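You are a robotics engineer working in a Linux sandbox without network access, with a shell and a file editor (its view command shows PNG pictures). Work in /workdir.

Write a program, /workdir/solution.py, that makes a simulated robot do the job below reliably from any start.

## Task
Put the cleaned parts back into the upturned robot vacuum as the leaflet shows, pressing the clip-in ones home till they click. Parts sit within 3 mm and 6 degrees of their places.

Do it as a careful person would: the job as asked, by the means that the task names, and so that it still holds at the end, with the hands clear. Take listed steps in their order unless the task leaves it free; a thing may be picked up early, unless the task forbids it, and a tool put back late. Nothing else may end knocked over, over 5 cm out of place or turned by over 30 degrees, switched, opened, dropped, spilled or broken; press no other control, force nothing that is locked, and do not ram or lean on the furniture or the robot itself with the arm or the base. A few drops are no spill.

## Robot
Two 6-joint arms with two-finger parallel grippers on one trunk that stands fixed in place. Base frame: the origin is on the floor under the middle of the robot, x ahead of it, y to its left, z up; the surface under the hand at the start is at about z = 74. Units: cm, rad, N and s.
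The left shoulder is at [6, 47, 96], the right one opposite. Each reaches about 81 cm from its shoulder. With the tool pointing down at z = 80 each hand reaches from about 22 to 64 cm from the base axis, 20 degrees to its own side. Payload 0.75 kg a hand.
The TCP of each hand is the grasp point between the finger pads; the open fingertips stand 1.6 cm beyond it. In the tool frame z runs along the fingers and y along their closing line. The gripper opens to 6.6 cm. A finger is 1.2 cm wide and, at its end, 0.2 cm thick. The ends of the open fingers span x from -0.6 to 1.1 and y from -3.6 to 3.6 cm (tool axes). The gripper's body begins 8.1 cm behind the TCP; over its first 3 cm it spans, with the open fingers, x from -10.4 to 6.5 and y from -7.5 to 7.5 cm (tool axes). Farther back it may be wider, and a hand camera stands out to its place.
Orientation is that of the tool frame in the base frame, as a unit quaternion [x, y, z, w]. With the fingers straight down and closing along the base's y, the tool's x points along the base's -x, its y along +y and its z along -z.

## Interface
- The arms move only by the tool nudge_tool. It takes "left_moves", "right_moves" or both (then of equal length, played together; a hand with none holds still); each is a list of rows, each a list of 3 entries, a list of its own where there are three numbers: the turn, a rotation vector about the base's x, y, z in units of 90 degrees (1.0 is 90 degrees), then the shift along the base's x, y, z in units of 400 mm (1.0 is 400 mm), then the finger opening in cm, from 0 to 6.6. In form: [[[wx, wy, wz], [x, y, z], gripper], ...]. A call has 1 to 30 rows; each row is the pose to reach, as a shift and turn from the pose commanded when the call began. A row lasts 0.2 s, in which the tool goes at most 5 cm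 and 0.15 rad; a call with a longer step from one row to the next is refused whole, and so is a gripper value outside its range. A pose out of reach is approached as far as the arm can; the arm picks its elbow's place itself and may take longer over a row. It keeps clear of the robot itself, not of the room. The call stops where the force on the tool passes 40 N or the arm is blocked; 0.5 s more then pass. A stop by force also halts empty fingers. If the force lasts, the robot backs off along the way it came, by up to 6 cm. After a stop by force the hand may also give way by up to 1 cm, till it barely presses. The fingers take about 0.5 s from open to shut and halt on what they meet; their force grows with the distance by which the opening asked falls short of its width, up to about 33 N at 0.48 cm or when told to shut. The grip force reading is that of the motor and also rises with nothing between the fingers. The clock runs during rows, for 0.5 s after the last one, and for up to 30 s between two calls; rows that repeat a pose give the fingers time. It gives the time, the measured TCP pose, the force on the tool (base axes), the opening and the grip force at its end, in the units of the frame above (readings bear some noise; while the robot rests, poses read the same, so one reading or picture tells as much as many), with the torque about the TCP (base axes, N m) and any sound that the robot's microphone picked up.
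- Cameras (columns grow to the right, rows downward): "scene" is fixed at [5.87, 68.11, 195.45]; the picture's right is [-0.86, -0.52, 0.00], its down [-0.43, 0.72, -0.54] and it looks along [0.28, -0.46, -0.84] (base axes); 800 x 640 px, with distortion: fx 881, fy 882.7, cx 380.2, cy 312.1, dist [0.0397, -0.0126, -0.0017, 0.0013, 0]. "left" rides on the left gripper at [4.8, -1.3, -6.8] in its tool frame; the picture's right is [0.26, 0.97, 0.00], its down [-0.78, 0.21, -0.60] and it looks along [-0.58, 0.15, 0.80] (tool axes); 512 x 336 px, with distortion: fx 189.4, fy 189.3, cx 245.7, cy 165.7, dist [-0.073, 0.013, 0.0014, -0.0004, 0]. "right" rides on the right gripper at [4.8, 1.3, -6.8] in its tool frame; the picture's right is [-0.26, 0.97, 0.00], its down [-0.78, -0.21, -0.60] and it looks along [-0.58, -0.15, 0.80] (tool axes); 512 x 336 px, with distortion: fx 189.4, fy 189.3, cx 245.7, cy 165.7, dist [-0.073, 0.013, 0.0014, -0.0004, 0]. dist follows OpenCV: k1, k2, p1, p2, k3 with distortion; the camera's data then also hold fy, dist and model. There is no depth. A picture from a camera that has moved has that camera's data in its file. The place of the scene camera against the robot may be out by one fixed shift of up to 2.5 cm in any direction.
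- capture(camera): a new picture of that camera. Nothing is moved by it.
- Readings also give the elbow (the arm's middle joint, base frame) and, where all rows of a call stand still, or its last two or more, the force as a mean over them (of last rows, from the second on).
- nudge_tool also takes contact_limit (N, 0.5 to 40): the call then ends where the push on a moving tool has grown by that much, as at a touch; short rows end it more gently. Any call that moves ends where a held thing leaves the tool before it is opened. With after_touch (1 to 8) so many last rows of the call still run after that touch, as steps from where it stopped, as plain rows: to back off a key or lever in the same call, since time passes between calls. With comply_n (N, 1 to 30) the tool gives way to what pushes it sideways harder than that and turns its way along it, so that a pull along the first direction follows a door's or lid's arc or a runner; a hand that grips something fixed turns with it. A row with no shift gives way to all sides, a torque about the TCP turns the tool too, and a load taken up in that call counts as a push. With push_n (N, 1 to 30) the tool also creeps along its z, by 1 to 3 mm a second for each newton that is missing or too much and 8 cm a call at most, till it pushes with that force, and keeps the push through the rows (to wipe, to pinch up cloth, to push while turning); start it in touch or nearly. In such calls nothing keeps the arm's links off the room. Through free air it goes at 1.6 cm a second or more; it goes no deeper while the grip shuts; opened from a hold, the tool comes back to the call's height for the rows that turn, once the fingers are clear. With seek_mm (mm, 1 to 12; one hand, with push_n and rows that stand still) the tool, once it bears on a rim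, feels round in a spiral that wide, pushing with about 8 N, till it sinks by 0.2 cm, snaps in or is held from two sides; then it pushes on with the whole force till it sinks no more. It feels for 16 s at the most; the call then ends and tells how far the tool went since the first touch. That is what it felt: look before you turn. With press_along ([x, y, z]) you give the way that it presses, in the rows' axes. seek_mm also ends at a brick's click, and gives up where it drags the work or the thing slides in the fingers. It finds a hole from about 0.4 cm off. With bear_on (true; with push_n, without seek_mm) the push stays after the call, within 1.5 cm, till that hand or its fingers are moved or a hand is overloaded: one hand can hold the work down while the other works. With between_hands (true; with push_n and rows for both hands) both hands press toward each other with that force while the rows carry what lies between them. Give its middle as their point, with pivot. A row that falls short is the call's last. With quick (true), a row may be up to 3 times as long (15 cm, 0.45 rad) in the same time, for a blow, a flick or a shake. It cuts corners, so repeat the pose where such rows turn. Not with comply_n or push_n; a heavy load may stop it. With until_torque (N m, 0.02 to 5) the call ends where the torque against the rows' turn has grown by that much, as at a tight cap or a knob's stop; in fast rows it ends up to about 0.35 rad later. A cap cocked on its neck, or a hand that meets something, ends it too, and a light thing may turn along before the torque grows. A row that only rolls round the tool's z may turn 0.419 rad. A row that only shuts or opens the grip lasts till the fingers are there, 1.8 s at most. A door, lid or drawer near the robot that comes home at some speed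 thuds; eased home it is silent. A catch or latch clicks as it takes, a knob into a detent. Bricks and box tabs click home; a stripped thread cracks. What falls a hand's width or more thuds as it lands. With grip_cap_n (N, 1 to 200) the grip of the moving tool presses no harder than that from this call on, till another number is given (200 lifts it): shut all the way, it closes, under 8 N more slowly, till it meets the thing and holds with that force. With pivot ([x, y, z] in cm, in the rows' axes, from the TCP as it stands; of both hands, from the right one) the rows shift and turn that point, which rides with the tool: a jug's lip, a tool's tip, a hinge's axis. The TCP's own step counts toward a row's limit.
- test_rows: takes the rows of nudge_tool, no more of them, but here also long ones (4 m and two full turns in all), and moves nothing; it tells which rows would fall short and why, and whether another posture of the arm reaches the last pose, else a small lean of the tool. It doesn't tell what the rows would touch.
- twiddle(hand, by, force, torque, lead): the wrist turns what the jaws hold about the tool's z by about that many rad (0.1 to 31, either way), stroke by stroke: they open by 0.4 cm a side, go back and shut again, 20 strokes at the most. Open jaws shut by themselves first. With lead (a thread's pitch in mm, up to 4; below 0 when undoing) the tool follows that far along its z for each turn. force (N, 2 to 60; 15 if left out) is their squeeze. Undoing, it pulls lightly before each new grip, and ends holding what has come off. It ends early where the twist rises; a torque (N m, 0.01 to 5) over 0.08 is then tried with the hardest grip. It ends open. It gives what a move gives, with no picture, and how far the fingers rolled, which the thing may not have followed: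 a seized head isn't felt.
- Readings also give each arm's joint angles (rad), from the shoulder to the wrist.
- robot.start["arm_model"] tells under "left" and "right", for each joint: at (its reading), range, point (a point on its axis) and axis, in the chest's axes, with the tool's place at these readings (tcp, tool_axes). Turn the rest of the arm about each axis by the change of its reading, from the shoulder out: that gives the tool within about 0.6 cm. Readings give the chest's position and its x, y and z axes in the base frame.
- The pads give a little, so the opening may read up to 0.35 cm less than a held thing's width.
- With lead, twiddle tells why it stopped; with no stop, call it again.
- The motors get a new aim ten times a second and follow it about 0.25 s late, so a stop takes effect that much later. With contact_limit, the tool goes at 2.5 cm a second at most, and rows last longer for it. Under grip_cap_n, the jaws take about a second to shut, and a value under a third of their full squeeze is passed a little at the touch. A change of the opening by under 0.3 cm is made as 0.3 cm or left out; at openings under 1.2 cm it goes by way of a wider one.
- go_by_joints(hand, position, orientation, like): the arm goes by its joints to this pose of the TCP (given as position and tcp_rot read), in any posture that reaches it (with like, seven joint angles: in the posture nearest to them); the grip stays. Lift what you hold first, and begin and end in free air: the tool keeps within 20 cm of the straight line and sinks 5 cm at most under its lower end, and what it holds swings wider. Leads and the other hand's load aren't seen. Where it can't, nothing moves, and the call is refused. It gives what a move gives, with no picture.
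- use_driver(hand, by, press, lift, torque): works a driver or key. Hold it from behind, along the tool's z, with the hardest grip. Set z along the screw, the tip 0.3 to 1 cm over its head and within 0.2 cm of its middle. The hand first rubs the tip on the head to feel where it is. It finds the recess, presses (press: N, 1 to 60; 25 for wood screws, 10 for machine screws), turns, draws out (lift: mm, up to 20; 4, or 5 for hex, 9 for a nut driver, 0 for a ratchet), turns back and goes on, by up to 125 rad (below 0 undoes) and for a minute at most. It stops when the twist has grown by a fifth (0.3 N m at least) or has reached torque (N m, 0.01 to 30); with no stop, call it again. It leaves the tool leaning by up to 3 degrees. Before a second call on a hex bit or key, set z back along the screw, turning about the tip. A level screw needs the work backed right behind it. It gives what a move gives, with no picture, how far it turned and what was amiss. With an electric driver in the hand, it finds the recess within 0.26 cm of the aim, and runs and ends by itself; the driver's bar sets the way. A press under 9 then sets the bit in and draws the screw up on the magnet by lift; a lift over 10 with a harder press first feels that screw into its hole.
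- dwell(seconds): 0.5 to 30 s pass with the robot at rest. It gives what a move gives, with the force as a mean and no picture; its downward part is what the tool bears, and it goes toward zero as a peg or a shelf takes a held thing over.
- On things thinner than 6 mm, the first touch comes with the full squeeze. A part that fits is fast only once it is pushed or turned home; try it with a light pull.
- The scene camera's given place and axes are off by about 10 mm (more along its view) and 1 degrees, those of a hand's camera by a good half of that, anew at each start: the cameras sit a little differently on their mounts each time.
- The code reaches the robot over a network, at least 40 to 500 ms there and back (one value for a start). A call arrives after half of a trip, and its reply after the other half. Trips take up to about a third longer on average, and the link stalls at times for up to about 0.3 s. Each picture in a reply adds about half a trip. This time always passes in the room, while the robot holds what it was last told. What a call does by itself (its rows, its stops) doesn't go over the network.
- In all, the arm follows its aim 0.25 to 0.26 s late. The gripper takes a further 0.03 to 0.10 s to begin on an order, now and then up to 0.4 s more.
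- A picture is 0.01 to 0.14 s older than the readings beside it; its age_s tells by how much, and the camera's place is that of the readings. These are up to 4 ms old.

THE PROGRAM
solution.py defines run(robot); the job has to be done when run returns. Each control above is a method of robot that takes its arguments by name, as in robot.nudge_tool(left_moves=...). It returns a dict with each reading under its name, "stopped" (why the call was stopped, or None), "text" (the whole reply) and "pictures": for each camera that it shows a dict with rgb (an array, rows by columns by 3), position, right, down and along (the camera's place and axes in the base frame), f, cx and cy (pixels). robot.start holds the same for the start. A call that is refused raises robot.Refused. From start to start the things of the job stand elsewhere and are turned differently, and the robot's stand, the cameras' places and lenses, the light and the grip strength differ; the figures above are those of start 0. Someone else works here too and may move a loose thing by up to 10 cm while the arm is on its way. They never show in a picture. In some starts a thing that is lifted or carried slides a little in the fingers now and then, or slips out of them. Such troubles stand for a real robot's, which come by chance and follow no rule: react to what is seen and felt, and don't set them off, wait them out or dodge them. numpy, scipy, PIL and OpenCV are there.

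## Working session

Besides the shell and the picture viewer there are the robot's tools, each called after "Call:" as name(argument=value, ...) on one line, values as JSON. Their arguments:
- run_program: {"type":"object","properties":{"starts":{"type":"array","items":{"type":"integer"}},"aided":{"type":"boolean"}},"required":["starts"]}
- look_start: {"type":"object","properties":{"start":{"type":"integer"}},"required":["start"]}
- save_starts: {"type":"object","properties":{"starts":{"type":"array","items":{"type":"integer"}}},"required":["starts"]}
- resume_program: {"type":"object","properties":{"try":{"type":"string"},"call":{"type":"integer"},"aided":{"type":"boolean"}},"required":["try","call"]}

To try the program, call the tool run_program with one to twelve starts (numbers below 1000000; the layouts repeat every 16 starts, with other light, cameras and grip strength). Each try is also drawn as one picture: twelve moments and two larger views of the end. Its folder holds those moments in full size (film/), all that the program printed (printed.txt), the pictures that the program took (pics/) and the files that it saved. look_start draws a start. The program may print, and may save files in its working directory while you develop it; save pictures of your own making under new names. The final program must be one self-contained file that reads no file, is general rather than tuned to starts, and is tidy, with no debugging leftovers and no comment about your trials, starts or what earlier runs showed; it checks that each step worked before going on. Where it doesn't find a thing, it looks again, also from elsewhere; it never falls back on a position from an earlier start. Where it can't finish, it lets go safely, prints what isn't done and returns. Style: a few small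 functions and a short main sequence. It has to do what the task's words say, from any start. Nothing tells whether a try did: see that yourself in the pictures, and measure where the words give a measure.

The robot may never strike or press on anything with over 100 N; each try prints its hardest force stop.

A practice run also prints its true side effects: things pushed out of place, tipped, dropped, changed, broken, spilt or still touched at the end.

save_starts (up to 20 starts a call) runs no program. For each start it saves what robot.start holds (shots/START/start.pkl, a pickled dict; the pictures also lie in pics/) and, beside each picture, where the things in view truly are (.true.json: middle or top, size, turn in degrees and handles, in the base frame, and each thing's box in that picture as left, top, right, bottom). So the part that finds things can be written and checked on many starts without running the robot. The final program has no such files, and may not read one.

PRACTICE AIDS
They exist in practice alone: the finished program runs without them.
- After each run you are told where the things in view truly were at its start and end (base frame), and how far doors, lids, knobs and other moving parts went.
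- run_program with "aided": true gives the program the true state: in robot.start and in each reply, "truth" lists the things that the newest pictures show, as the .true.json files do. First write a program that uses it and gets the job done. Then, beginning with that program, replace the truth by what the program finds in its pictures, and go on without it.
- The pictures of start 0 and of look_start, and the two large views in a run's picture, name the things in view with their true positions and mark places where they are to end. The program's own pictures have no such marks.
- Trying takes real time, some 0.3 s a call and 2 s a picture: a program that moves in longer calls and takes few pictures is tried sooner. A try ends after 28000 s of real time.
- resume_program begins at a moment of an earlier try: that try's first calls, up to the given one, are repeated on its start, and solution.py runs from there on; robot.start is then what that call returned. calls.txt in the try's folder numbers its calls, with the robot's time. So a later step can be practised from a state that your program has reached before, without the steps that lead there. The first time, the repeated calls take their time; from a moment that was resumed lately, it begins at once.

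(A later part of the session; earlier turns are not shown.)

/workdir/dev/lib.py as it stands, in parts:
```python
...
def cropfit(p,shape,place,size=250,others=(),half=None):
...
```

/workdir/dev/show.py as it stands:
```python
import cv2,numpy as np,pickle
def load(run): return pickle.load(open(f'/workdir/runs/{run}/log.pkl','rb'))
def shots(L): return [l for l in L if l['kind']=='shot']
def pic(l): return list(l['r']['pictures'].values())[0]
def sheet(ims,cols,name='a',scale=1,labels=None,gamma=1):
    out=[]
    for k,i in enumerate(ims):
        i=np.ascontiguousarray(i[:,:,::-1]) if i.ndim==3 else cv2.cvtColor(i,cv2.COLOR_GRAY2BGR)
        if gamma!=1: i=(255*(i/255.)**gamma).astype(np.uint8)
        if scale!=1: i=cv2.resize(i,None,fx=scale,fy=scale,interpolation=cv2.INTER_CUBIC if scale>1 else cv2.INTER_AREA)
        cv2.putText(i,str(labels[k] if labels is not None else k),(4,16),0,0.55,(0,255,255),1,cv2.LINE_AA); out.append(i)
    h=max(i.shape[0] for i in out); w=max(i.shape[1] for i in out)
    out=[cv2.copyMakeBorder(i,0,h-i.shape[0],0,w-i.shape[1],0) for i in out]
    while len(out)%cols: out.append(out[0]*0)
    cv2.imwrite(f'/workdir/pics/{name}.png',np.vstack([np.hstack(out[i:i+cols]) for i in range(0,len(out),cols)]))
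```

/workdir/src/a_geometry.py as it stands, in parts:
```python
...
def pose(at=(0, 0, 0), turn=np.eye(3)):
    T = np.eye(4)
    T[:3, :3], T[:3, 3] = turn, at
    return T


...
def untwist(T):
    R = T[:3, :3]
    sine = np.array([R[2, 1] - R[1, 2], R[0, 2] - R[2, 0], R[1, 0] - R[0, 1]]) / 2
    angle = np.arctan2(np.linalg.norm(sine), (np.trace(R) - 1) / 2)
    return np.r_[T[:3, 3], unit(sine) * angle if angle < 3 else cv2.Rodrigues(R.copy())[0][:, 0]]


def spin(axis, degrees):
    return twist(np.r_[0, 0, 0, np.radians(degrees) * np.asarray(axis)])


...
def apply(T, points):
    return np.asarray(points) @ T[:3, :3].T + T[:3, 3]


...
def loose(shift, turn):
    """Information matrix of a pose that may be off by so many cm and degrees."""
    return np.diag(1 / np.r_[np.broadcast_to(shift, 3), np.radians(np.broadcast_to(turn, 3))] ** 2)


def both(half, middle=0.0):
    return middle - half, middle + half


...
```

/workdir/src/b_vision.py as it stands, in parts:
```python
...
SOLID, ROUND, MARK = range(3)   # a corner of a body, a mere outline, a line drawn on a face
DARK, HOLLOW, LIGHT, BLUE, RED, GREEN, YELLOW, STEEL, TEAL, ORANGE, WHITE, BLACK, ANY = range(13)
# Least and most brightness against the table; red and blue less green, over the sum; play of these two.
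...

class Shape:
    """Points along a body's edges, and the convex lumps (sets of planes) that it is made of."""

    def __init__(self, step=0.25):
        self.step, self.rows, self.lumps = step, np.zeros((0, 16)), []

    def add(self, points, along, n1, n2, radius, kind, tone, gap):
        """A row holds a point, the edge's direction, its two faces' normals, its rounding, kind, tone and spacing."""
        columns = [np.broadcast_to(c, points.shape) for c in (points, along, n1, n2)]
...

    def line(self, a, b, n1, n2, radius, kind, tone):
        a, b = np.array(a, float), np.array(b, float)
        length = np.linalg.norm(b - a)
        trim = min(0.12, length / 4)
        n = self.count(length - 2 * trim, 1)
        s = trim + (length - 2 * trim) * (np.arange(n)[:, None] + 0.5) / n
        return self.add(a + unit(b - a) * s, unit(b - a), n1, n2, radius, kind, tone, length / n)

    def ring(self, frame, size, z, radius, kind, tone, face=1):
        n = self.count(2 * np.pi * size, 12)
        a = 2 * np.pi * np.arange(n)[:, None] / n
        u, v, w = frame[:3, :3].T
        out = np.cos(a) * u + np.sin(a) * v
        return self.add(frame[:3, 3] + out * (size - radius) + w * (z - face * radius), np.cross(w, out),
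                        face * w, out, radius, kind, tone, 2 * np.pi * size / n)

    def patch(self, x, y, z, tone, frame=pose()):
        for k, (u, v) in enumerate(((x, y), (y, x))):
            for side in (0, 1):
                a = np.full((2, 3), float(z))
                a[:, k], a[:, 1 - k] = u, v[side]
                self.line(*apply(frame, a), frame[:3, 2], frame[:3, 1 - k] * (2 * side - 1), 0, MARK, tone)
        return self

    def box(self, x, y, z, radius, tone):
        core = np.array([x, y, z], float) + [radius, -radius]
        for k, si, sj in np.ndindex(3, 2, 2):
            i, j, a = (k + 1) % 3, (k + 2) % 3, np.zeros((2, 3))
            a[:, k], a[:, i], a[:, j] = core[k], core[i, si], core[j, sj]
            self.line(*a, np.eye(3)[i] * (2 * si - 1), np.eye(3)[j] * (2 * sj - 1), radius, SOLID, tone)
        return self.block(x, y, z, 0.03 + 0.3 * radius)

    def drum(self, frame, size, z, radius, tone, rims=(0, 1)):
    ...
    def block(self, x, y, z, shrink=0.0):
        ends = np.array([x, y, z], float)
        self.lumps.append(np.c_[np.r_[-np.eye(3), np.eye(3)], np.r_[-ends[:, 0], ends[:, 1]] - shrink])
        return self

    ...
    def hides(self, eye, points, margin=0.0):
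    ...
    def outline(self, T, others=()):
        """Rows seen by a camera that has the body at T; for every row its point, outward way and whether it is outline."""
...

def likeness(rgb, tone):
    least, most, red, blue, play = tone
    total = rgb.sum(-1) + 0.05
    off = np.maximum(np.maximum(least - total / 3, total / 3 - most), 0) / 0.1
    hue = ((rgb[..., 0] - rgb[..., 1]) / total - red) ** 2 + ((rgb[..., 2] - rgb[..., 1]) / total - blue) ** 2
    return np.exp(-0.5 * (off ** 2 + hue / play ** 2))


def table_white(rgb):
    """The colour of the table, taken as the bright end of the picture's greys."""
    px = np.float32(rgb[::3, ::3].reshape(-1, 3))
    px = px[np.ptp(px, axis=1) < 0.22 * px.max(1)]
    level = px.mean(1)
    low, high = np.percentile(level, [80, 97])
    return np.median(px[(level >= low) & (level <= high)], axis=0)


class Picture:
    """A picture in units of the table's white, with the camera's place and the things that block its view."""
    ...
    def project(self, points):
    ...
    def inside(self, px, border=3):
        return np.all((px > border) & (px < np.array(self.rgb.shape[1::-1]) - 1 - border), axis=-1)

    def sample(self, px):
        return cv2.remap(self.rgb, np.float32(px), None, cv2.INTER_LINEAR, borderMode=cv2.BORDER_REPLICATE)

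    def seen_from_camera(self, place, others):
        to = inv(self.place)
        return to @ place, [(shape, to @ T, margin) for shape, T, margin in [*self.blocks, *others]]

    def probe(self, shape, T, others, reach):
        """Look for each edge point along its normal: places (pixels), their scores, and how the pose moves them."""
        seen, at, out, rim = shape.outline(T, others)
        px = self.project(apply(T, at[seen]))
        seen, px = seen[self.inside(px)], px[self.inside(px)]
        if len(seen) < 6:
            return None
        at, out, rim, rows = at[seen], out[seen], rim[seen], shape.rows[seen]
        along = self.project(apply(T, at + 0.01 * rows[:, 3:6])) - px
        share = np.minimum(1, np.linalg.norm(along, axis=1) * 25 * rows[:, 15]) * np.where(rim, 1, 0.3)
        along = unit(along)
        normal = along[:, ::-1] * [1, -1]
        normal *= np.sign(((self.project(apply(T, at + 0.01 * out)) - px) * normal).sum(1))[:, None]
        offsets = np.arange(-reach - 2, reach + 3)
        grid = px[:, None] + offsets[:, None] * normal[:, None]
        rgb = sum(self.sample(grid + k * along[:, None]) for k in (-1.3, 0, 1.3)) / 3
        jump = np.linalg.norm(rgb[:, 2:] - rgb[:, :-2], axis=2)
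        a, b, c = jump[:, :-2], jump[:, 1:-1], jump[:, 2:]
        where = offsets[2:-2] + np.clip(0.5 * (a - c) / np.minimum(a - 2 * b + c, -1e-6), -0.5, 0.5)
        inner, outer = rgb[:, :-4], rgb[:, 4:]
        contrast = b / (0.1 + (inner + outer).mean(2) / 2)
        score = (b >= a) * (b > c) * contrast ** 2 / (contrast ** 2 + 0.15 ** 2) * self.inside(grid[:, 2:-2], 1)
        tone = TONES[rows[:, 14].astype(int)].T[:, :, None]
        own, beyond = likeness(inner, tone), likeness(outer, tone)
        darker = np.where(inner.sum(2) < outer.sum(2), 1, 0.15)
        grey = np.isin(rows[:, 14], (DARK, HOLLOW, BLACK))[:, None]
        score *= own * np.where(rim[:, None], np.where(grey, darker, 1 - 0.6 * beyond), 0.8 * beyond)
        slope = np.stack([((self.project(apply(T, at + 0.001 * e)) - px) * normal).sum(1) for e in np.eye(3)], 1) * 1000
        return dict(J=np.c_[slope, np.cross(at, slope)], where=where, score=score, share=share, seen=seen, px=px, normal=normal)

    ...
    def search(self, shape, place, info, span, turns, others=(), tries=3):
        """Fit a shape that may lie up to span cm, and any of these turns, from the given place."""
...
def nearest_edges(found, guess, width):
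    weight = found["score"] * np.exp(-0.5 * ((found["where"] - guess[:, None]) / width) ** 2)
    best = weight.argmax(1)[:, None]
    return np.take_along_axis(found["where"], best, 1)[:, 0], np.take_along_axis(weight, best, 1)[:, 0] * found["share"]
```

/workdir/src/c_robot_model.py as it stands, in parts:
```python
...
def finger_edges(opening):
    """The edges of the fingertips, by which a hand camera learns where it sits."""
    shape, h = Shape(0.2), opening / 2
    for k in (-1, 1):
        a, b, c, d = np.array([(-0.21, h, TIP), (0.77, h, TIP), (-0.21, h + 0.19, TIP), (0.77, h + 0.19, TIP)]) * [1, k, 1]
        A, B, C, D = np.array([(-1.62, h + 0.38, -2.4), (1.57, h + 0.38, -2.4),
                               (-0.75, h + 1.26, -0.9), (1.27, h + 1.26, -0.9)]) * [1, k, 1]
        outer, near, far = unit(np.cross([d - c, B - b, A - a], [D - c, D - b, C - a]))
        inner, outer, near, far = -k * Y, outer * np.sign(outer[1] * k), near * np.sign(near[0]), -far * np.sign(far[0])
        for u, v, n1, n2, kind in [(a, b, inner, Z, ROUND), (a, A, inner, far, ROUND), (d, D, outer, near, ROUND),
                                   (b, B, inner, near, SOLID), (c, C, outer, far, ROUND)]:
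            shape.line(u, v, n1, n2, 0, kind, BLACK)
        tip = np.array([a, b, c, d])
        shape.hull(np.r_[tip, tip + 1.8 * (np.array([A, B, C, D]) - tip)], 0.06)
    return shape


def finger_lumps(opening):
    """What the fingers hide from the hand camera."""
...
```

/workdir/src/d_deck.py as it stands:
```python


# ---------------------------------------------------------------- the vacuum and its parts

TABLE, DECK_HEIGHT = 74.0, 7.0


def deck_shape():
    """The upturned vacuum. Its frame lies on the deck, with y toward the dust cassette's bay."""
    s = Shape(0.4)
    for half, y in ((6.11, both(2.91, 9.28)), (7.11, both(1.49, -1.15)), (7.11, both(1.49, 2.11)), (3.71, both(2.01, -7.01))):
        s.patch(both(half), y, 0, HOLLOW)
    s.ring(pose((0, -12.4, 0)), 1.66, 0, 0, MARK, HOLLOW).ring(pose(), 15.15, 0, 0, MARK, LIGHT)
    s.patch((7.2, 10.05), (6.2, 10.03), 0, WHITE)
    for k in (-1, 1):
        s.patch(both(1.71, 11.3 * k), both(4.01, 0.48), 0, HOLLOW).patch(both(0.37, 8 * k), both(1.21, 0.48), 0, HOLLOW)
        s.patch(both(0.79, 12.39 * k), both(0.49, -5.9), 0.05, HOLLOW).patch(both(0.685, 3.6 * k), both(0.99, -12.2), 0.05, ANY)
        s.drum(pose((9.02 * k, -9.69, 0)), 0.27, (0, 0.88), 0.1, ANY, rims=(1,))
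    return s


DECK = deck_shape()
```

```bash
cd /workdir/dev && cat > obl.py <<'E'
from lib import *
FR=pickle.load(open('frames.pkl','rb'))
def picture(l):
    if 'pic' not in l: l['pic']=Picture(l['raw'],l['white'],l['place']); l['pic'].blocks=[(finger_lumps(l['w']),l['tool'],0.1)]
    return l['pic']
def views(name):
    out=[]
    for i,l in enumerate(FR):
        for t in l['truth']:
            if t['name']==name:
                p=picture(l); c=np.array(t['centre']); cam=apply(inv(p.place),c[None]); px=p.project(cam)
                if cam[0,2]<3 or not p.inside(px,20)[0]: continue
                to=inv(l['tool'])
                if p.blocks[0][0].hides(apply(to,p.place[:3,3]),apply(to,c[None]),0.3)[0]: continue
                d=p.place[:3,3]-c; out.append(dict(l=l,t=t,i=i,px=px[0],z=cam[0,2],dist=np.linalg.norm(d),el=np.degrees(np.arcsin(d[2]/np.linalg.norm(d)))))
    return out
if __name__=='__main__':
    ims=[];lab=[]
    for nm in sys.argv[1:]:
        V=sorted([v for v in views(nm) if v['el']<50],key=lambda v:v['z'])[:4]
        for v in V:
            h=(max(v['t']['size'])*0.6+0.5)*189/v['z']; s=375/(2*h); M=np.array([[s,0,187-s*v['px'][0]],[0,s,125-s*v['px'][1]]])
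            ims.append(cv2.warpAffine(v['l']['raw']['rgb'],M,(375,250),flags=cv2.INTER_CUBIC)[::-1,::-1]); lab.append('%d el%d'%(v['i'],v['el']))
        for k in range(4-len(V)): ims.append(np.zeros((250,375,3),np.uint8)); lab.append('')
    sheet(ims,4,labels=lab,gamma=0.7)
E
python3 obl.py "roller guard" "side brush" "swivel caster" "battery cover" "brush roller"
```

```text
(no output)
```

View /workdir/pics/a.png

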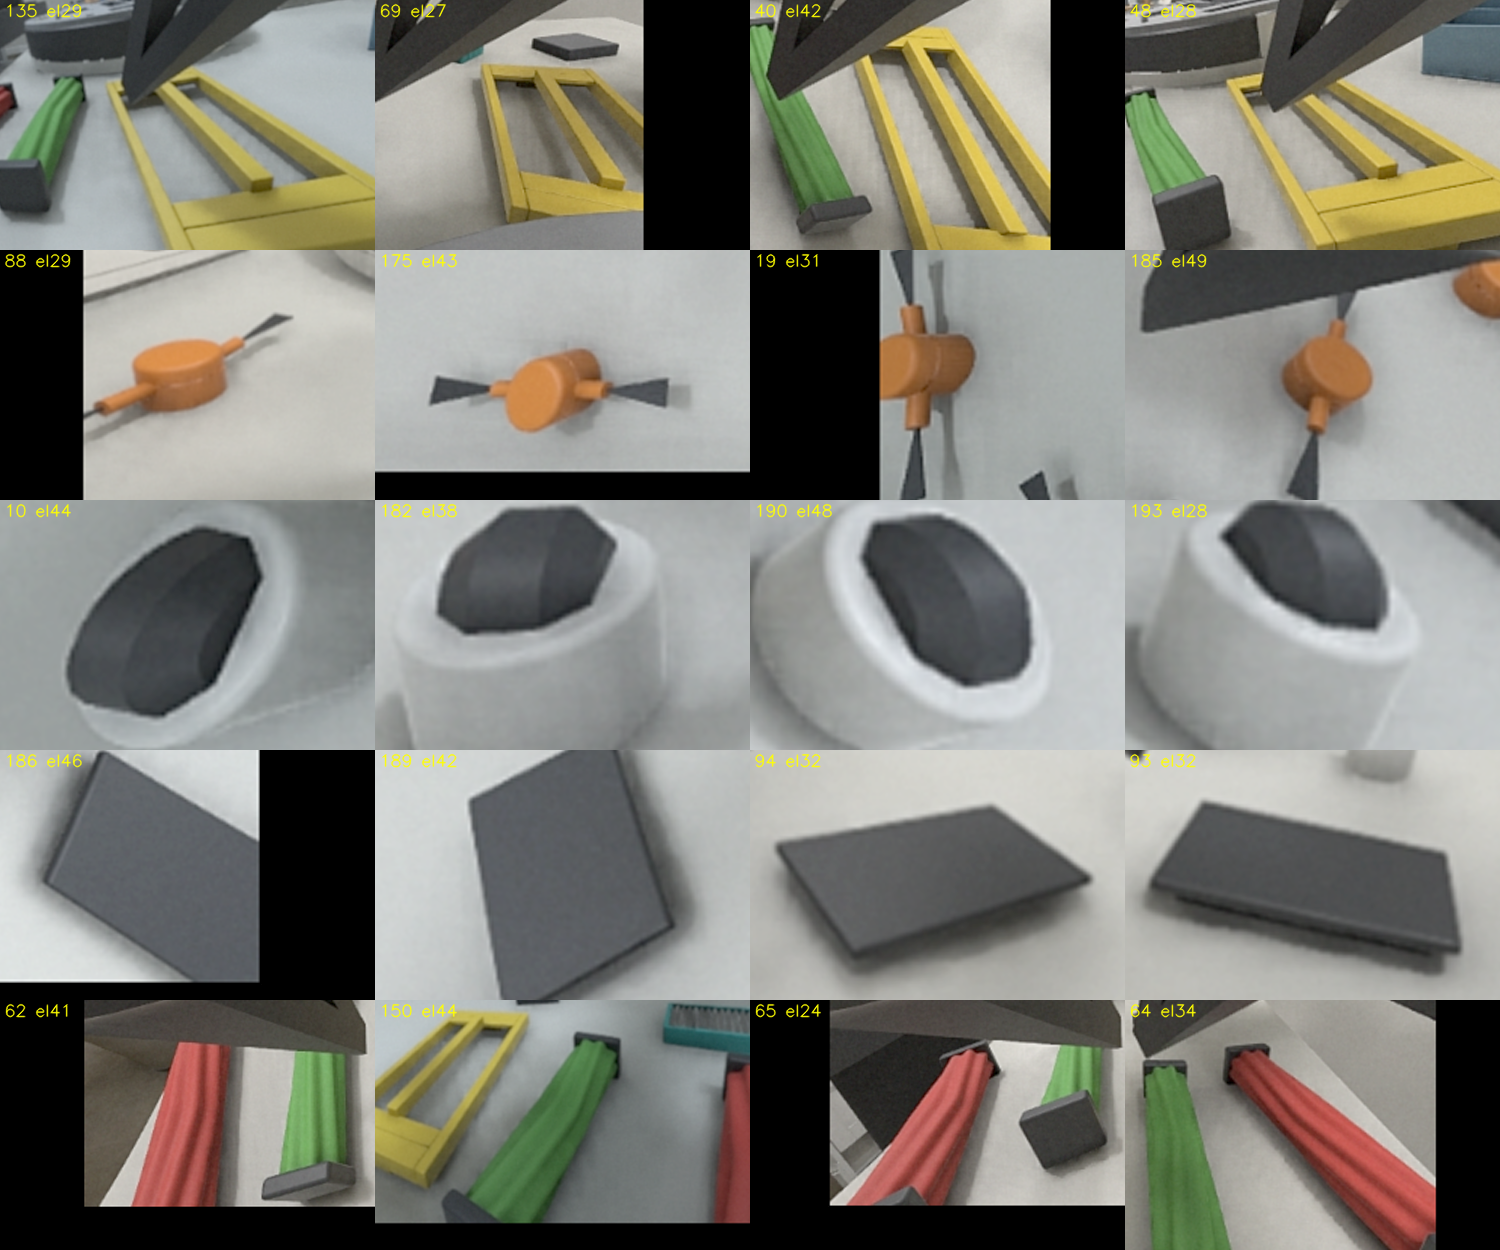

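```bash
cd /workdir/dev && cat > fitparts.py <<'E'
from obl import *
CNT=None
_count=Shape.count
def _c(self,length,least):
    n=_count(self,length,least)
    if CNT is None: return n
    CNT['i']+=1; return CNT.setdefault(CNT['i'],n)
Shape.count=_c
def bundle(make,P,free,V,iters=5,sig=0.3,reaches=(4,3,2),minq=0.35):
    global CNT
    P0=dict(P); n=len(free)
    for it in range(iters):
        A=np.eye(n)/sig**2; b=-np.array([P[k]-P0[k] for k in free])/sig**2; cache={}; qs=[]
        for v in V:
            key=v.get('arg')
            if key not in cache:
                CNT={'i':0}; S=[make(P,key)]
                for k in free: CNT['i']=0; S.append(make(dict(P,**{k:P[k]+0.001}),key))
                CNT=None; cache[key]=S
            S=cache[key]; p=picture(v['l'])
            f=p.fit(S[0],v['T0'],v['info'],v.get('others',()),reaches,v['T']); v['T'],v['q'],v['S']=f.place,f.quality,S[0]
            if f.quality<minq: continue
            qs.append(f.quality)
            T,o=p.seen_from_camera(f.place,v.get('others',())); fo=p.probe(S[0],T,o,3); where,w=nearest_edges(fo,np.zeros(len(fo['px'])),1.3)
            def px(s):
                s.lumps,l=[],s.lumps; at=s.outline(T)[1]; s.lumps=l
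                return (p.project(apply(T,at[fo['seen']]))*fo['normal']).sum(1)
            base=px(S[0]); D=np.stack([(px(s)-base)/0.001 for s in S[1:]],1); D[np.abs(D)>500]=0
            w=2*w; J=fo['J']; B=(J.T*w)@D; H=np.linalg.inv((J.T*w)@J+v['info']); off=untwist(inv(v['T0'])@f.place)
            A+=(D.T*w)@D-B.T@H@B; b+=(D.T*w)@where-B.T@H@((J.T*w)@where-v['info']@off)
        x=np.linalg.solve(A,b)
        for k,d in zip(free,x): P[k]+=d
    sd=np.sqrt(np.diag(np.linalg.inv(A)))
    print('views',len(qs),'of',len(V),'q %.2f'%np.mean(qs),' '.join('%s=%.2f(%.2f)'%(k,P[k],s) for k,s in zip(free,sd)))
    return P
def battery(P,_): return Shape().box(both(P['x']),both(P['y']),(0,P['z']),P['r'],BLUE).patch(both(P['lx']),both(P['ly']),P['z'],WHITE)
def plate(tone): return lambda P,_: Shape().box(both(P['x']),both(P['y']),(P['z0'],P['z']),0.05,tone).box(both(P['px']),both(P['py']),(0,P['z0']),0.05,tone)
def roller(P,tone):
    s=Shape().drum(pose((0,0,P['z']/2))@spin(Y,90),P['r'],both(P['x0']),0,tone,rims=())
    for k in(-1,1): s.box(sorted((k*P['x0'],k*P['x'])),both(P['y']),(0,P['z']),P['rr'],DARK)
    return s
def guard(P,_):
    s=Shape(0.35).box(both(P['x']),both(P['y']),(P['z0'],P['z1']),0.04,YELLOW); s.lumps=[]
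    s.box(both(P['bx']),both(P['by']),(P['z1'],P['z2']),0.04,YELLOW)
    z=(P['z0'],P['z1'])
    for k in(-1,1):
        m=lambda a,b:sorted((k*a,k*b))
        s.block(both(P['x']),m(P['wy'],P['y']),z,0.04).block(m(P['wx'],P['x']),both(P['y']),z,0.04)
        for h,n in((P['z0'],-Z),(P['z1'],Z)):
            s.line((-P['wx'],k*P['wy'],h),(P['wx'],k*P['wy'],h),n,-k*Y,0,SOLID,YELLOW).line((k*P['wx'],-P['wy'],h),(k*P['wx'],P['wy'],h),n,-k*X,0,SOLID,YELLOW)
        s.box(m(7.73,8.27),both(1.1),(0,P['z0']),0.03,DARK)
    return s
def cassette(P,_):
    s=Shape(0.3).box(both(P['x']),both(P['y']),(0,P['z']),0.04,STEEL)
    for k in(-1,1):
        for a,b,n in [((P['d'],-P['iy']),(P['d'],P['iy']),X),((P['ix'],-P['iy']),(P['ix'],P['iy']),-X),((P['d'],P['iy']),(P['ix'],P['iy']),-Y),((P['d'],-P['iy']),(P['ix'],-P['iy']),Y)]:
            s.line((k*a[0],a[1],P['z']),(k*b[0],b[1],P['z']),Z,n*[k,1,1],0,SOLID,STEEL)
    return s
def foam(P,_): return Shape().box(both(P['x']),both(P['y']),(0,P['z']),P['r'],DARK)
def pleated(P,_):
    s=Shape().box(both(P['x']),both(P['y']),(0,P['z']),P['r'],TEAL)
    for k in(-1,1): s.line((k*P['ix'],-P['iy'],P['z']),(k*P['ix'],P['iy'],P['z']),Z,-k*X,0,MARK,TEAL).line((-P['ix'],k*P['iy'],P['z']),(P['ix'],k*P['iy'],P['z']),Z,-k*Y,0,MARK,TEAL)
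    return s
def wheel(P,_):
    ax=pose((0,0,P['c']))@spin(Y,90)
    s=Shape().box(both(P['x']),both(P['y']),(0,P['z']),P['r'],DARK).drum(ax,P['R'],both(P['w']),P['rr'],DARK)
    for k in(-1,1): s.ring(ax,P['h'],k*(P['w']+P['hw']),0,MARK,WHITE,k)
    return s
def caster(P,_):
    s=Shape(0.15).drum(pose(),P['R'],(0,P['z']),P['r'],LIGHT)
    ax=pose((0,0,P['c']))@spin(Y,90)
    s.drum(ax,P['b'],both(P['w']),P['rr'],DARK)
    return s
def brush(P,_):
    s=Shape(0.15).drum(pose(),P['R'],(0,P['z']),P['r'],ORANGE)
    for k in(-1,1):
        s.drum(pose((0,0,P['az']))@spin(Y,90*k),P['ar'],(1.0,P['ax']),0.05,ORANGE,rims=(1,))
        a,b,c,d=[(k*x,y,P['az']+P['bz']) for x,y in((P['ax'],-P['b0']),(P['x'],-P['b1']),(P['x'],P['b1']),(P['ax'],P['b0']))]
        s.line(a,b,Z,-Y,0,MARK,DARK).line(b,c,Z,k*X,0,MARK,DARK).line(c,d,Z,Y,0,MARK,DARK)
    return s
M={'battery pack':(battery,dict(x=3.6,y=1.9,z=2.0,r=0.2,lx=2.6,ly=1.2),''),
'battery cover':(plate(DARK),dict(x=4.2,y=2.5,z=1.0,z0=0.7,px=3.6,py=1.9),'px'),
'cassette lid':(plate(STEEL),dict(x=6,y=2.8,z=1.0,z0=0.7,px=5.6,py=2.4),''),
'brush roller':(roller,dict(x=7,x0=6.4,y=1.4,z=2.8,r=1.25,rr=0.1),''),
'roller guard':(guard,dict(x=8.5,y=3.8,z0=0.9,z1=1.7,z2=2.4,bx=6.6,by=0.35,wx=6.2,wy=3.1),''),
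'dust cassette':(cassette,dict(x=6,y=2.8,z=4,d=0.13,ix=5.72,iy=2.52),''),
'foam filter':(foam,dict(x=2.6,y=2.3,z=1.3,r=0.1),''),
'pleated filter':(pleated,dict(x=2.6,y=2.3,z=1.4,r=0.1,ix=2.3,iy=2.0),''),
'drive wheel unit':(wheel,dict(x=1.6,y=3.9,z=2.8,r=0.1,c=2.9,R=2.5,w=1.0,rr=0.3,h=1.6,hw=0.0),'hw'),
'swivel caster':(caster,dict(R=1.55,z=2.4,r=0.2,c=2.2,b=1.15,w=0.9,rr=0.5),''),
'side brush':(brush,dict(R=1.1,z=1.7,r=0.15,az=1.2,ar=0.25,ax=2.2,x=4.6,b0=0.1,b1=0.45,bz=0),'')}
ims=[];lab=[]
for nm in sys.argv[1:] or M:
    make,P,fixed=M[nm]; V=[v for v in views(nm) if v['dist']<30]
    for v in V:
        t=v['t']; p=picture(v['l']); base=pose(t['centre'][:2]+[74.0])@spin(Z,t['yaw']); starts=[base]; v['info']=loose((1,1,0.05),(0.3,0.3,5))
        if nm=='brush roller':
            c=p.sample(v['px'][None,None])[0,0]; v['arg']=RED if c[0]>c[1] else GREEN
        S=make(P,v.get('arg'))
        if t['tilt']>45:
            starts=[pose(t['centre'][:2]+[75.6])@spin(Z,t['yaw']+a)@spin(Y,90)@pose((0,0,-2.7)) for a in(0,90,180,270)]; v['info']=loose((0.05,1,1),(5,0.3,0.3))
            f=max((p.fit(S,T,v['info'],(),(12,8,5,3)) for T in starts),key=lambda f:f.quality)
        else: f=p.search(S,base,v['info'],1.0,[0,90] if 'caster' in nm else [0])
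        v['T']=v['T0']=f.place
    print(nm,end=': '); bundle(make,P,[k for k in P if k not in fixed.split()],V)
    V.sort(key=lambda v:v['z']); 
    for v in V[:12:4]: ims.append(cropfit(picture(v['l']),v['S'],v['T'])); lab.append('%.2f'%v['q'])
sheet(ims,6,labels=lab)
E
sed -i 's/(-0.21, h/(-0.16, h/g; s/(0.77, h/(0.82, h/g; s/(-1.62, h/(-1.57, h/; s/(1.57, h + 0.38/(1.62, h + 0.38/; s/(-0.75, h/(-0.7, h/; s/(1.27, h/(1.32, h/' ../src/c_robot_model.py; python3 calib_logs.py | grep -c left; time python3 fitparts.py
```

```text
6
battery pack: views 30 of 30 q 0.65 x=3.61(0.01) y=1.89(0.00) z=2.07(0.01) r=0.33(0.02) lx=2.53(0.00) ly=1.22(0.00)
battery cover: views 25 of 25 q 0.80 x=4.26(0.01) y=2.54(0.01) z=0.74(0.03) z0=0.13(0.03) py=2.46(0.03)
cassette lid: views 13 of 13 q 0.44 x=6.01(0.02) y=2.81(0.01) z=0.99(0.03) z0=0.85(0.03) px=5.54(0.05) py=2.32(0.03)
brush roller: views 53 of 55 q 0.56 x=7.00(0.01) x0=6.24(0.01) y=1.38(0.00) z=2.82(0.02) r=1.31(0.00) rr=0.22(0.02)
roller guard: views 4 of 31 q 0.38 x=8.45(0.08) y=3.76(0.04) z0=0.81(0.15) z1=1.79(0.14) z2=2.40(0.14) bx=6.69(0.08) by=0.43(0.01) wx=6.35(0.06) wy=3.17(0.03)
dust cassette: views 6 of 8 q 0.40 x=5.99(0.02) y=2.78(0.01) z=3.99(0.02) d=0.12(0.01) ix=5.72(0.02) iy=2.51(0.01)
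foam filter: views 17 of 17 q 0.84 x=2.59(0.01) y=2.28(0.01) z=1.25(0.03) r=0.07(0.04)
pleated filter: views 10 of 20 q 0.48 x=2.60(0.01) y=2.30(0.01) z=1.37(0.02) r=0.05(0.03) ix=2.32(0.01) iy=2.01(0.01)
drive wheel unit: views 54 of 54 q 0.78 x=1.63(0.01) y=3.92(0.00) z=3.00(0.01) r=0.24(0.02) c=2.81(0.01) R=2.60(0.01) w=0.95(0.00) rr=0.40(0.02) h=1.71(0.01)
swivel caster: views 17 of 36 q 0.38 R=1.51(0.01) z=2.22(0.04) r=0.03(0.05) c=2.15(0.03) b=1.13(0.02) w=0.91(0.02) rr=0.75(0.05)
side brush: views 29 of 31 q 0.58 R=1.08(0.01) z=1.62(0.02) r=0.07(0.00) az=0.99(0.01) ar=0.24(0.01) ax=2.18(0.02) x=4.62(0.01) b0=0.08(0.01) b1=0.45(0.01) bz=0.13(0.01)
real	0m27.229s
user	0m25.242s
sys	0m1.675s
```

View /workdir/pics/a.png

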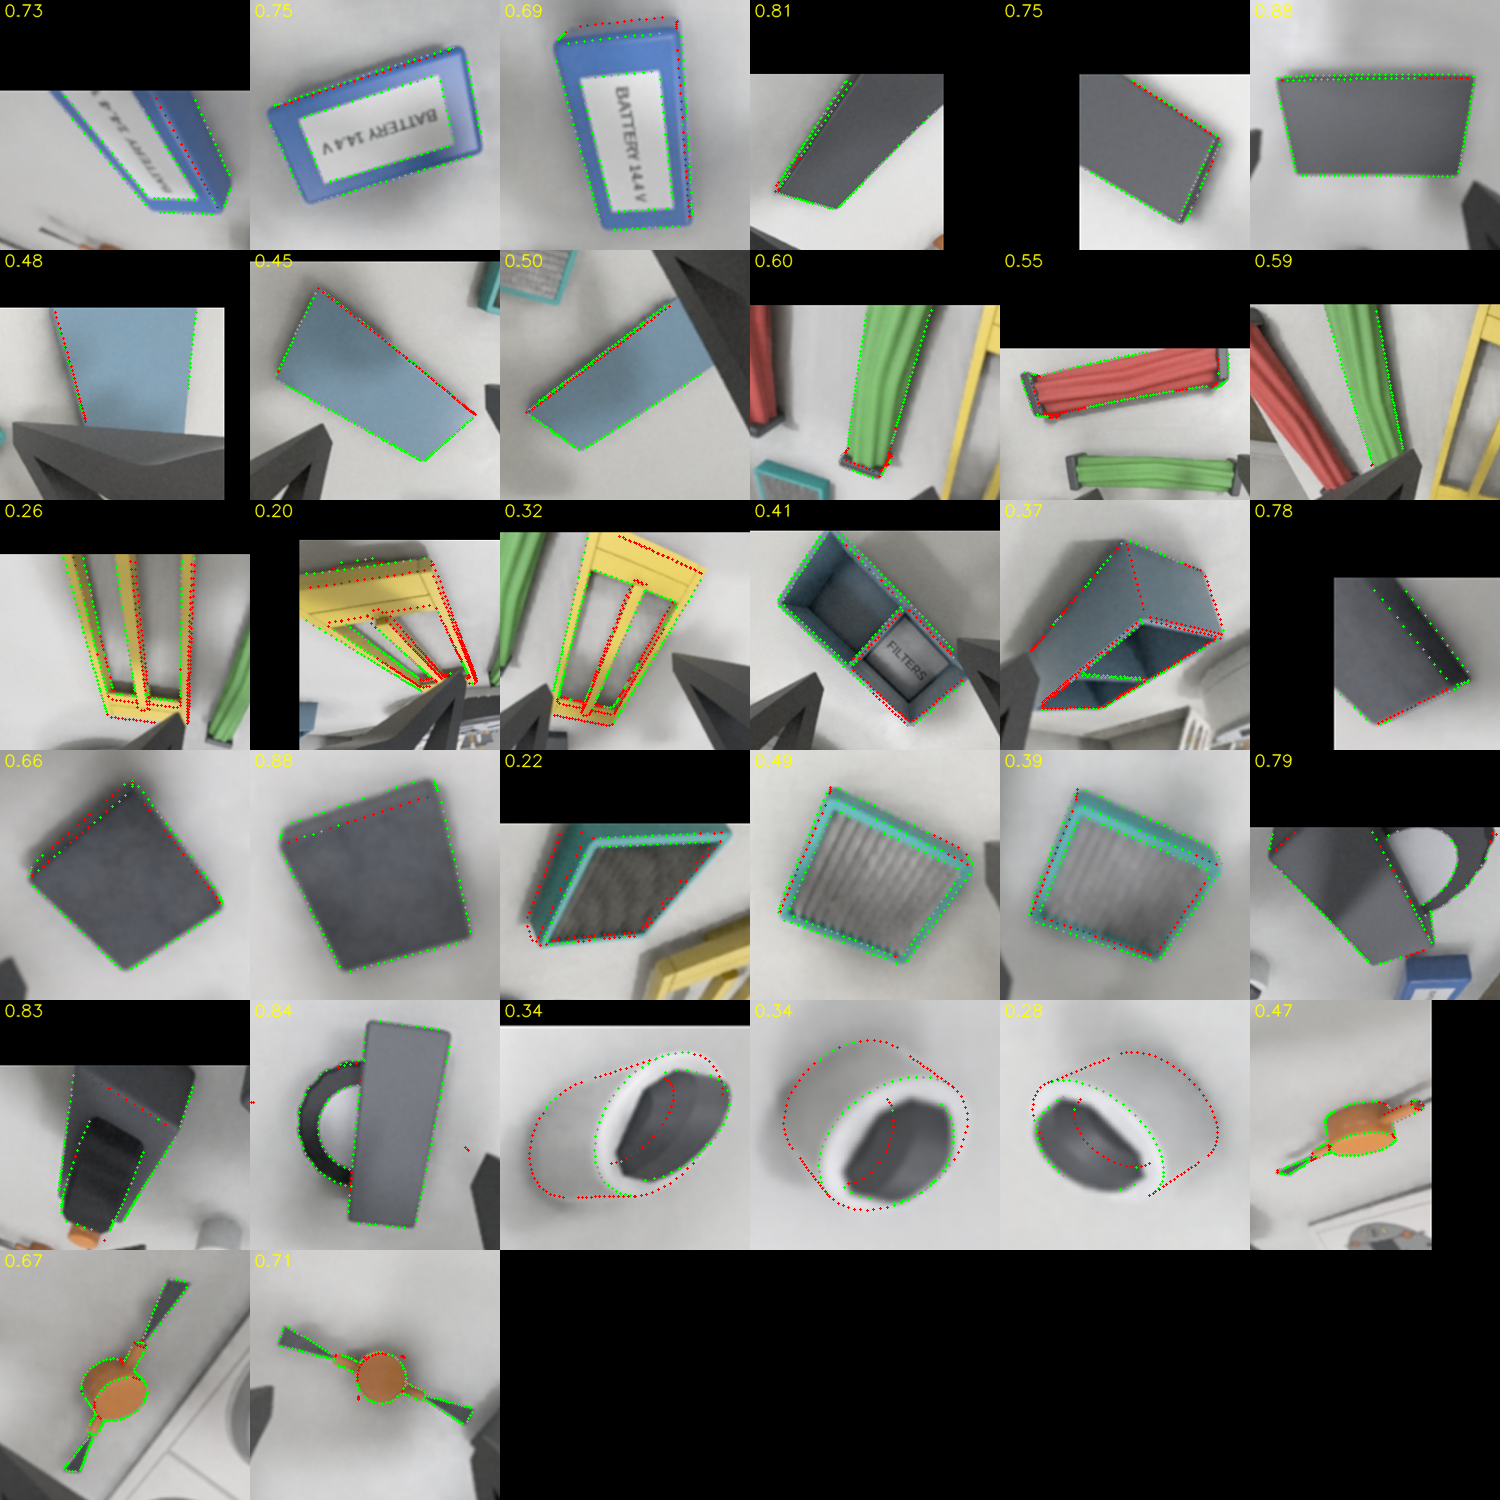

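```bash
cd /workdir/dev && cat > tones.py <<'E'
from lib import *
import json
acc={}
def feat(c): t=c.sum(-1)+0.05; return np.stack([t/3,(c[...,0]-c[...,2])/t,(2*c[...,1]-c[...,0]-c[...,2])/t/1.732],-1)
for s in range(16):
    d=pickle.load(open(f'../shots/{s}/start.pkl','rb'))
    for cam in ('scene','left','right'):
        rgb=d['pictures'][cam]['rgb']; w=table_white(rgb); p=Picture(d['pictures'][cam],w); F=feat(p.rgb)
        acc.setdefault('white '+cam,[]).append(w)
        for t in json.load(open(glob.glob(f'../shots/{s}/pics/*{cam}*.true.json')[0]))['things']:
            b=np.array(t['box']).clip(0); f=F[b[1]:b[3]+1,b[0]:b[2]+1].reshape(-1,3)
            if len(f)<150 or t['name'] in('leaflet','robot vacuum'): continue
            sat=np.hypot(f[:,1],f[:,2])
            if t['name'] in('battery cover','foam filter','drive wheel unit','swivel caster'): g=f[f[:,0]<np.percentile(f[:,0],25)]
            else: g=f[(sat>np.percentile(sat,88 if 'side' in t['name'] else 75))&(f[:,0]>0.1)]
            if len(g)<5: continue
            m=np.median(g,0); n=t['name']+('' if 'roller'!=t['name'][-6:] else ' red' if m[2]<0 else ' green')
            acc.setdefault(n+(' S' if cam=='scene' else ' H'),[]).append([m[0],np.hypot(m[1],m[2]),np.degrees(np.arctan2(m[2],m[1]))%360,m[1],m[2]])
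for k in sorted(acc):
    a=np.array(acc[k]); print(k.ljust(24),len(a),*[np.percentile(a[:,j],[10,50,90]).round(2) for j in range(a.shape[1] if k[:-2] in('battery cover','foam filter') else 3)])
E
python3 tones.py
```

```text
Traceback (most recent call last):
  File "/workdir/dev/tones.py", line 11, in <module>
    b=np.array(t['box']).clip(0); f=F[b[1]:b[3]+1,b[0]:b[2]+1].reshape(-1,3)
               ~^^^^^^^
KeyError: 'box'
```

```bash
cd /workdir/dev && sed -i "s/            b=np.array(t\['box'\])/            if 'box' not in t: continue\n            b=np.array(t['box'])/" tones.py && python3 tones.py
```

```text
battery cover H          19 [0.19 0.34 0.38] [0.01 0.02 0.03] [182.95 190.53 202.15] [-0.03 -0.02 -0.  ] [-0.01 -0.   -0.  ]
battery cover S          16 [0.26 0.29 0.33] [0.03 0.03 0.04] [186.38 189.95 194.78] [-0.04 -0.03 -0.02] [-0.01 -0.01 -0.  ]
battery pack H           24 [0.46 0.58 0.66] [0.22 0.27 0.3 ] [191.46 192.19 192.79]
battery pack S           16 [0.5  0.54 0.63] [0.27 0.33 0.35] [190.96 191.13 192.11]
brush roller green H     21 [0.35 0.48 0.54] [0.23 0.26 0.28] [77.5  78.8  81.13]
brush roller green S     16 [0.38 0.44 0.52] [0.25 0.26 0.27] [77.23 79.05 80.41]
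brush roller red H       19 [0.36 0.47 0.54] [0.39 0.45 0.47] [331.1  331.71 332.15]
brush roller red S       16 [0.37 0.42 0.5 ] [0.42 0.45 0.47] [330.98 331.41 331.87]
cassette lid H           12 [0.56 0.63 0.67] [0.14 0.15 0.16] [172.98 174.88 175.58]
cassette lid S           16 [0.54 0.58 0.64] [0.15 0.16 0.17] [175.14 175.66 176.61]
drive wheel unit H       48 [0.18 0.23 0.35] [0.01 0.02 0.04] [126.39 182.09 192.6 ]
drive wheel unit S       31 [0.19 0.27 0.33] [0.02 0.03 0.04] [178.38 188.6  196.48]
dust cassette H          23 [0.28 0.34 0.38] [0.12 0.17 0.19] [173.58 175.19 176.02]
dust cassette S          16 [0.29 0.31 0.36] [0.17 0.19 0.21] [175.52 175.88 176.67]
foam filter H            17 [0.19 0.25 0.32] [0.01 0.02 0.04] [172.16 187.9  197.46] [-0.04 -0.02 -0.01] [-0.01 -0.    0.  ]
foam filter S            14 [0.15 0.2  0.27] [0.01 0.03 0.05] [171.39 187.8  195.59] [-0.05 -0.03 -0.01] [-0.01 -0.    0.  ]
pleated filter H         13 [0.32 0.44 0.56] [0.14 0.17 0.2 ] [145.42 147.34 149.42]
pleated filter S         14 [0.27 0.34 0.47] [0.12 0.22 0.27] [147.13 148.44 151.34]
roller guard H           20 [0.52 0.65 0.74] [0.18 0.31 0.32] [16.82 17.89 18.46]
roller guard S           15 [0.5  0.55 0.72] [0.26 0.31 0.35] [17.57 18.27 19.14]
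side brush H             30 [0.49 0.57 0.65] [0.3  0.35 0.39] [350.85 352.16 353.13]
side brush S             32 [0.56 0.66 0.71] [0.34 0.38 0.42] [351.64 352.91 353.6 ]
swivel caster H          20 [0.29 0.33 0.56] [0.   0.02 0.03] [ 33.86 180.27 190.94]
swivel caster S          16 [0.26 0.31 0.43] [0.01 0.03 0.04] [176.48 188.3  193.95]
white left               16 [156.  172.5 205. ] [159.  175.5 208. ] [150.5 173.  198. ]
white right              16 [129.25 147.   166.  ] [134. 157. 169.] [128.5 149.5 169. ]
white scene              16 [129.  149.  183.5] [131.  152.5 184. ] [124.5 150.5 174.5]
```

```bash
cd /workdir/src && python3 - <<'E'
s=open('b_vision.py').read()
a=s.index('DARK, HOLLOW'); b=s.index('class Shape')
s=s[:a]+'''BLACK, DARK, HOLLOW, PALE, WHITE, ANY, BLUE, STEEL, TEAL, GREEN, YELLOW, ORANGE, RED = range(13)
# Least and most brightness against the table, hue, saturation, and whether it is brighter than what lies around it.
TONES = np.array([
    (0, 0.25, 185, 0, -1), (0, 0.45, 185, 0, -1), (0, 0.6, 185, 0, -1), (0.3, 1.5, 185, 0, 0), (0.35, 1.6, 185, 0, 1),
    (0, 9, 0, -1, 0), (0.1, 0.9, 192, 0.28, 0), (0.1, 0.95, 175, 0.16, 0), (0.1, 0.9, 148, 0.19, 0),
    (0.1, 0.9, 79, 0.26, 0), (0.15, 1.1, 18, 0.3, 0), (0.15, 1, 352.5, 0.35, 0), (0.1, 0.9, 331.5, 0.44, 0)])


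'''+s[b:]
a=s.index('def likeness'); b=s.index('def table_white')
s=s[:a]+'''def likeness(rgb, tone, lenient=1.0):
    """How well colours match a tone (0 to 1), and how strongly they show it."""
    least, most, hue, full, bright = tone
    total = rgb.sum(-1) + 0.05
    u, v = (rgb[..., 0] - rgb[..., 2]) / total, (2 * rgb[..., 1] - rgb[..., 0] - rgb[..., 2]) / total / 1.732
    along = u * np.cos(np.radians(hue)) + v * np.sin(np.radians(hue))
    across = v * np.cos(np.radians(hue)) - u * np.sin(np.radians(hue))
    coloured = ((along - np.clip(along, 0.62 * full / lenient, 1.5 * full)) / (0.15 * full + 1e-6)) ** 2
    coloured += (across / (0.012 + 0.07 * np.abs(along)) / lenient) ** 2
    grey = np.maximum(np.hypot(along - 0.02, across) - 0.03, 0) ** 2 / (0.03 * lenient ** 2) ** 2
    off = (total / 3 - np.clip(total / 3, least, most)) ** 2 / 0.1 ** 2 + np.where(full > 0, coloured, grey * (full == 0))
    return np.exp(-0.5 * off), np.where(full > 0, along, bright * total / 3)


'''+s[b:]
a=s.index('        own, beyond = likeness'); b=s.index('        slope = np.stack')
s=s[:a]+'''        (own, strong), (beyond, weak) = likeness(inner, tone, 1.7), likeness(outer, tone, 1.7)
        score *= own * np.where(rim[:, None], np.where(strong >= weak, 1, 0.15), 0.8 * beyond)
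'''+s[b:]
open('b_vision.py','w').write(s)
E
sed -i 's/MARK, LIGHT/MARK, PALE/' d_deck.py; cd ../dev; sed -i 's/LIGHT/PALE/; s/z0=0.7,px=3.6,py=1.9),.px.)/z0=0.75,px=3.6,py=1.9),"px py z")/; s/z0=0.7,px=5.6,py=2.4),..)/z0=0.75,px=5.6,py=2.4),"z")/' fitparts.py; python3 calib_logs.py | head -2;  python3 fitparts.py
```

```text
0.88 0.84 0.90 0.88 0.89 0.89 0.90 0.89 0.87 0.86 
 004_start8 time 1.2157642841339111 0.1640005111694336 [1.2 1.7 2.3 1.3 1.8 1.2 2.1 2.  2.  1.4] deck [ 0.533 -0.519 -0.071  0.     0.    -0.012]
battery pack: views 30 of 30 q 0.85 x=3.61(0.01) y=1.89(0.00) z=2.07(0.01) r=0.32(0.01) lx=2.53(0.00) ly=1.22(0.00)
battery cover: views 25 of 25 q 0.80 x=4.18(0.00) y=2.48(0.00) z0=0.49(0.01)
cassette lid: views 9 of 13 q 0.50 x=6.02(0.02) y=2.84(0.01) z0=0.95(0.01) px=5.62(0.02) py=2.41(0.01)
brush roller: views 53 of 55 q 0.72 x=6.99(0.01) x0=6.23(0.01) y=1.38(0.00) z=2.83(0.02) r=1.31(0.00) rr=0.22(0.02)
roller guard: views 31 of 31 q 0.60 x=8.38(0.01) y=3.73(0.00) z0=0.89(0.01) z1=1.86(0.01) z2=2.51(0.01) bx=6.42(0.02) by=0.39(0.00) wx=6.11(0.01) wy=3.17(0.00)
dust cassette: views 8 of 8 q 0.59 x=6.02(0.01) y=2.80(0.01) z=3.92(0.01) d=0.11(0.01) ix=5.77(0.02) iy=2.55(0.01)
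foam filter: views 17 of 17 q 0.86 x=2.58(0.01) y=2.28(0.01) z=1.25(0.03) r=0.06(0.04)
pleated filter: views 20 of 20 q 0.67 x=2.57(0.01) y=2.27(0.01) z=1.34(0.01) r=-0.05(0.02) ix=2.31(0.00) iy=1.99(0.00)
drive wheel unit: views 54 of 54 q 0.81 x=1.63(0.01) y=3.92(0.00) z=3.00(0.01) r=0.24(0.02) c=2.81(0.01) R=2.60(0.01) w=0.95(0.00) rr=0.41(0.01) h=1.71(0.01)
swivel caster: views 36 of 36 q 0.54 R=1.49(0.00) z=2.37(0.02) r=0.13(0.02) c=2.31(0.02) b=1.10(0.01) w=0.92(0.01) rr=0.71(0.03)
side brush: views 31 of 31 q 0.77 R=1.08(0.00) z=1.61(0.03) r=0.07(0.03) az=0.97(0.02) ar=0.24(0.00) ax=2.20(0.01) x=4.62(0.01) b0=0.08(0.01) b1=0.45(0.01) bz=0.14(0.01)
```

```bash
cd /workdir/src && python3 - <<'E'
s=open('b_vision.py').read()
s=s.replace("def box(self, x, y, z, radius, tone):","def box(self, x, y, z, radius, tone, kind=SOLID):").replace("radius, SOLID, tone)\n        return self.block","radius, kind, tone)\n        return self.block")
open('b_vision.py','w').write(s)
s=open('../dev/fitparts.py').read()
s=s.replace("0.05,tone).box","0.05,tone,ROUND).box").replace("(0,P['z0']),0.05,tone)","(0,P['z0']),0.05,tone,ROUND)").replace("0.04,YELLOW)","0.04,YELLOW,ROUND)").replace("0,SOLID,YELLOW","0,ROUND,YELLOW").replace("V[:12:4]","V[:24:4]")
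open('../dev/fitparts.py','w').write(s)
E
cd ../dev; python3 fitparts.py "battery cover" "cassette lid" "roller guard"
```

```text
battery cover: views 25 of 25 q 0.85 x=4.18(0.00) y=2.49(0.00) z0=0.47(0.01)
cassette lid: views 13 of 13 q 0.73 x=6.01(0.01) y=2.80(0.00) z0=0.86(0.02) px=5.65(0.02) py=2.33(0.02)
roller guard: views 31 of 31 q 0.61 x=8.36(0.01) y=3.74(0.00) z0=0.90(0.01) z1=1.85(0.01) z2=2.49(0.01) bx=6.48(0.02) by=0.40(0.00) wx=6.26(0.01) wy=3.17(0.00)
```

View /workdir/pics/a.png

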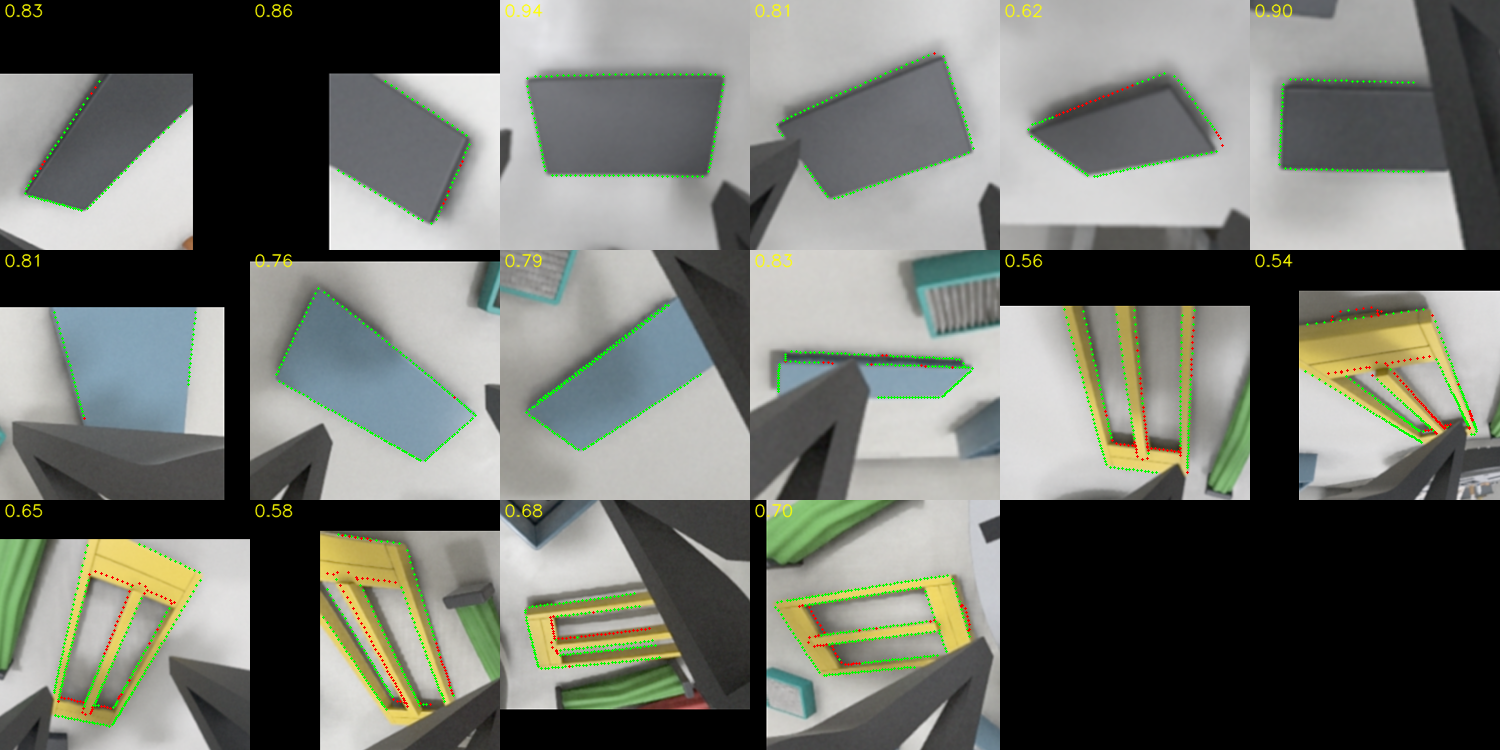

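```bash
cd /workdir/dev; sed -i 's/z0=0.9,z1=1.7,z2=2.4,bx=6.6,by=0.35,wx=6.2,wy=3.1),..)/z0=1.0,z1=1.7,z2=2.4,bx=6.3,by=0.4,wx=5.9,wy=3.2),"x z2")/; s/cropfit(picture(v\[.l.\]),v\[.S.\],v\[.T.\])/cropfit(picture(v["l"]),v["S"],v["T"],375)/; s/sheet(ims,6/sheet(ims,3/' fitparts.py; sed -i 's/iters=5/iters=9/' fitparts.py; python3 fitparts.py  "roller guard"
```

```text
roller guard: views 31 of 31 q 0.63 y=3.79(0.00) z0=0.78(0.01) z1=1.76(0.01) bx=6.19(0.01) by=0.40(0.00) wx=5.99(0.01) wy=3.22(0.00)
```

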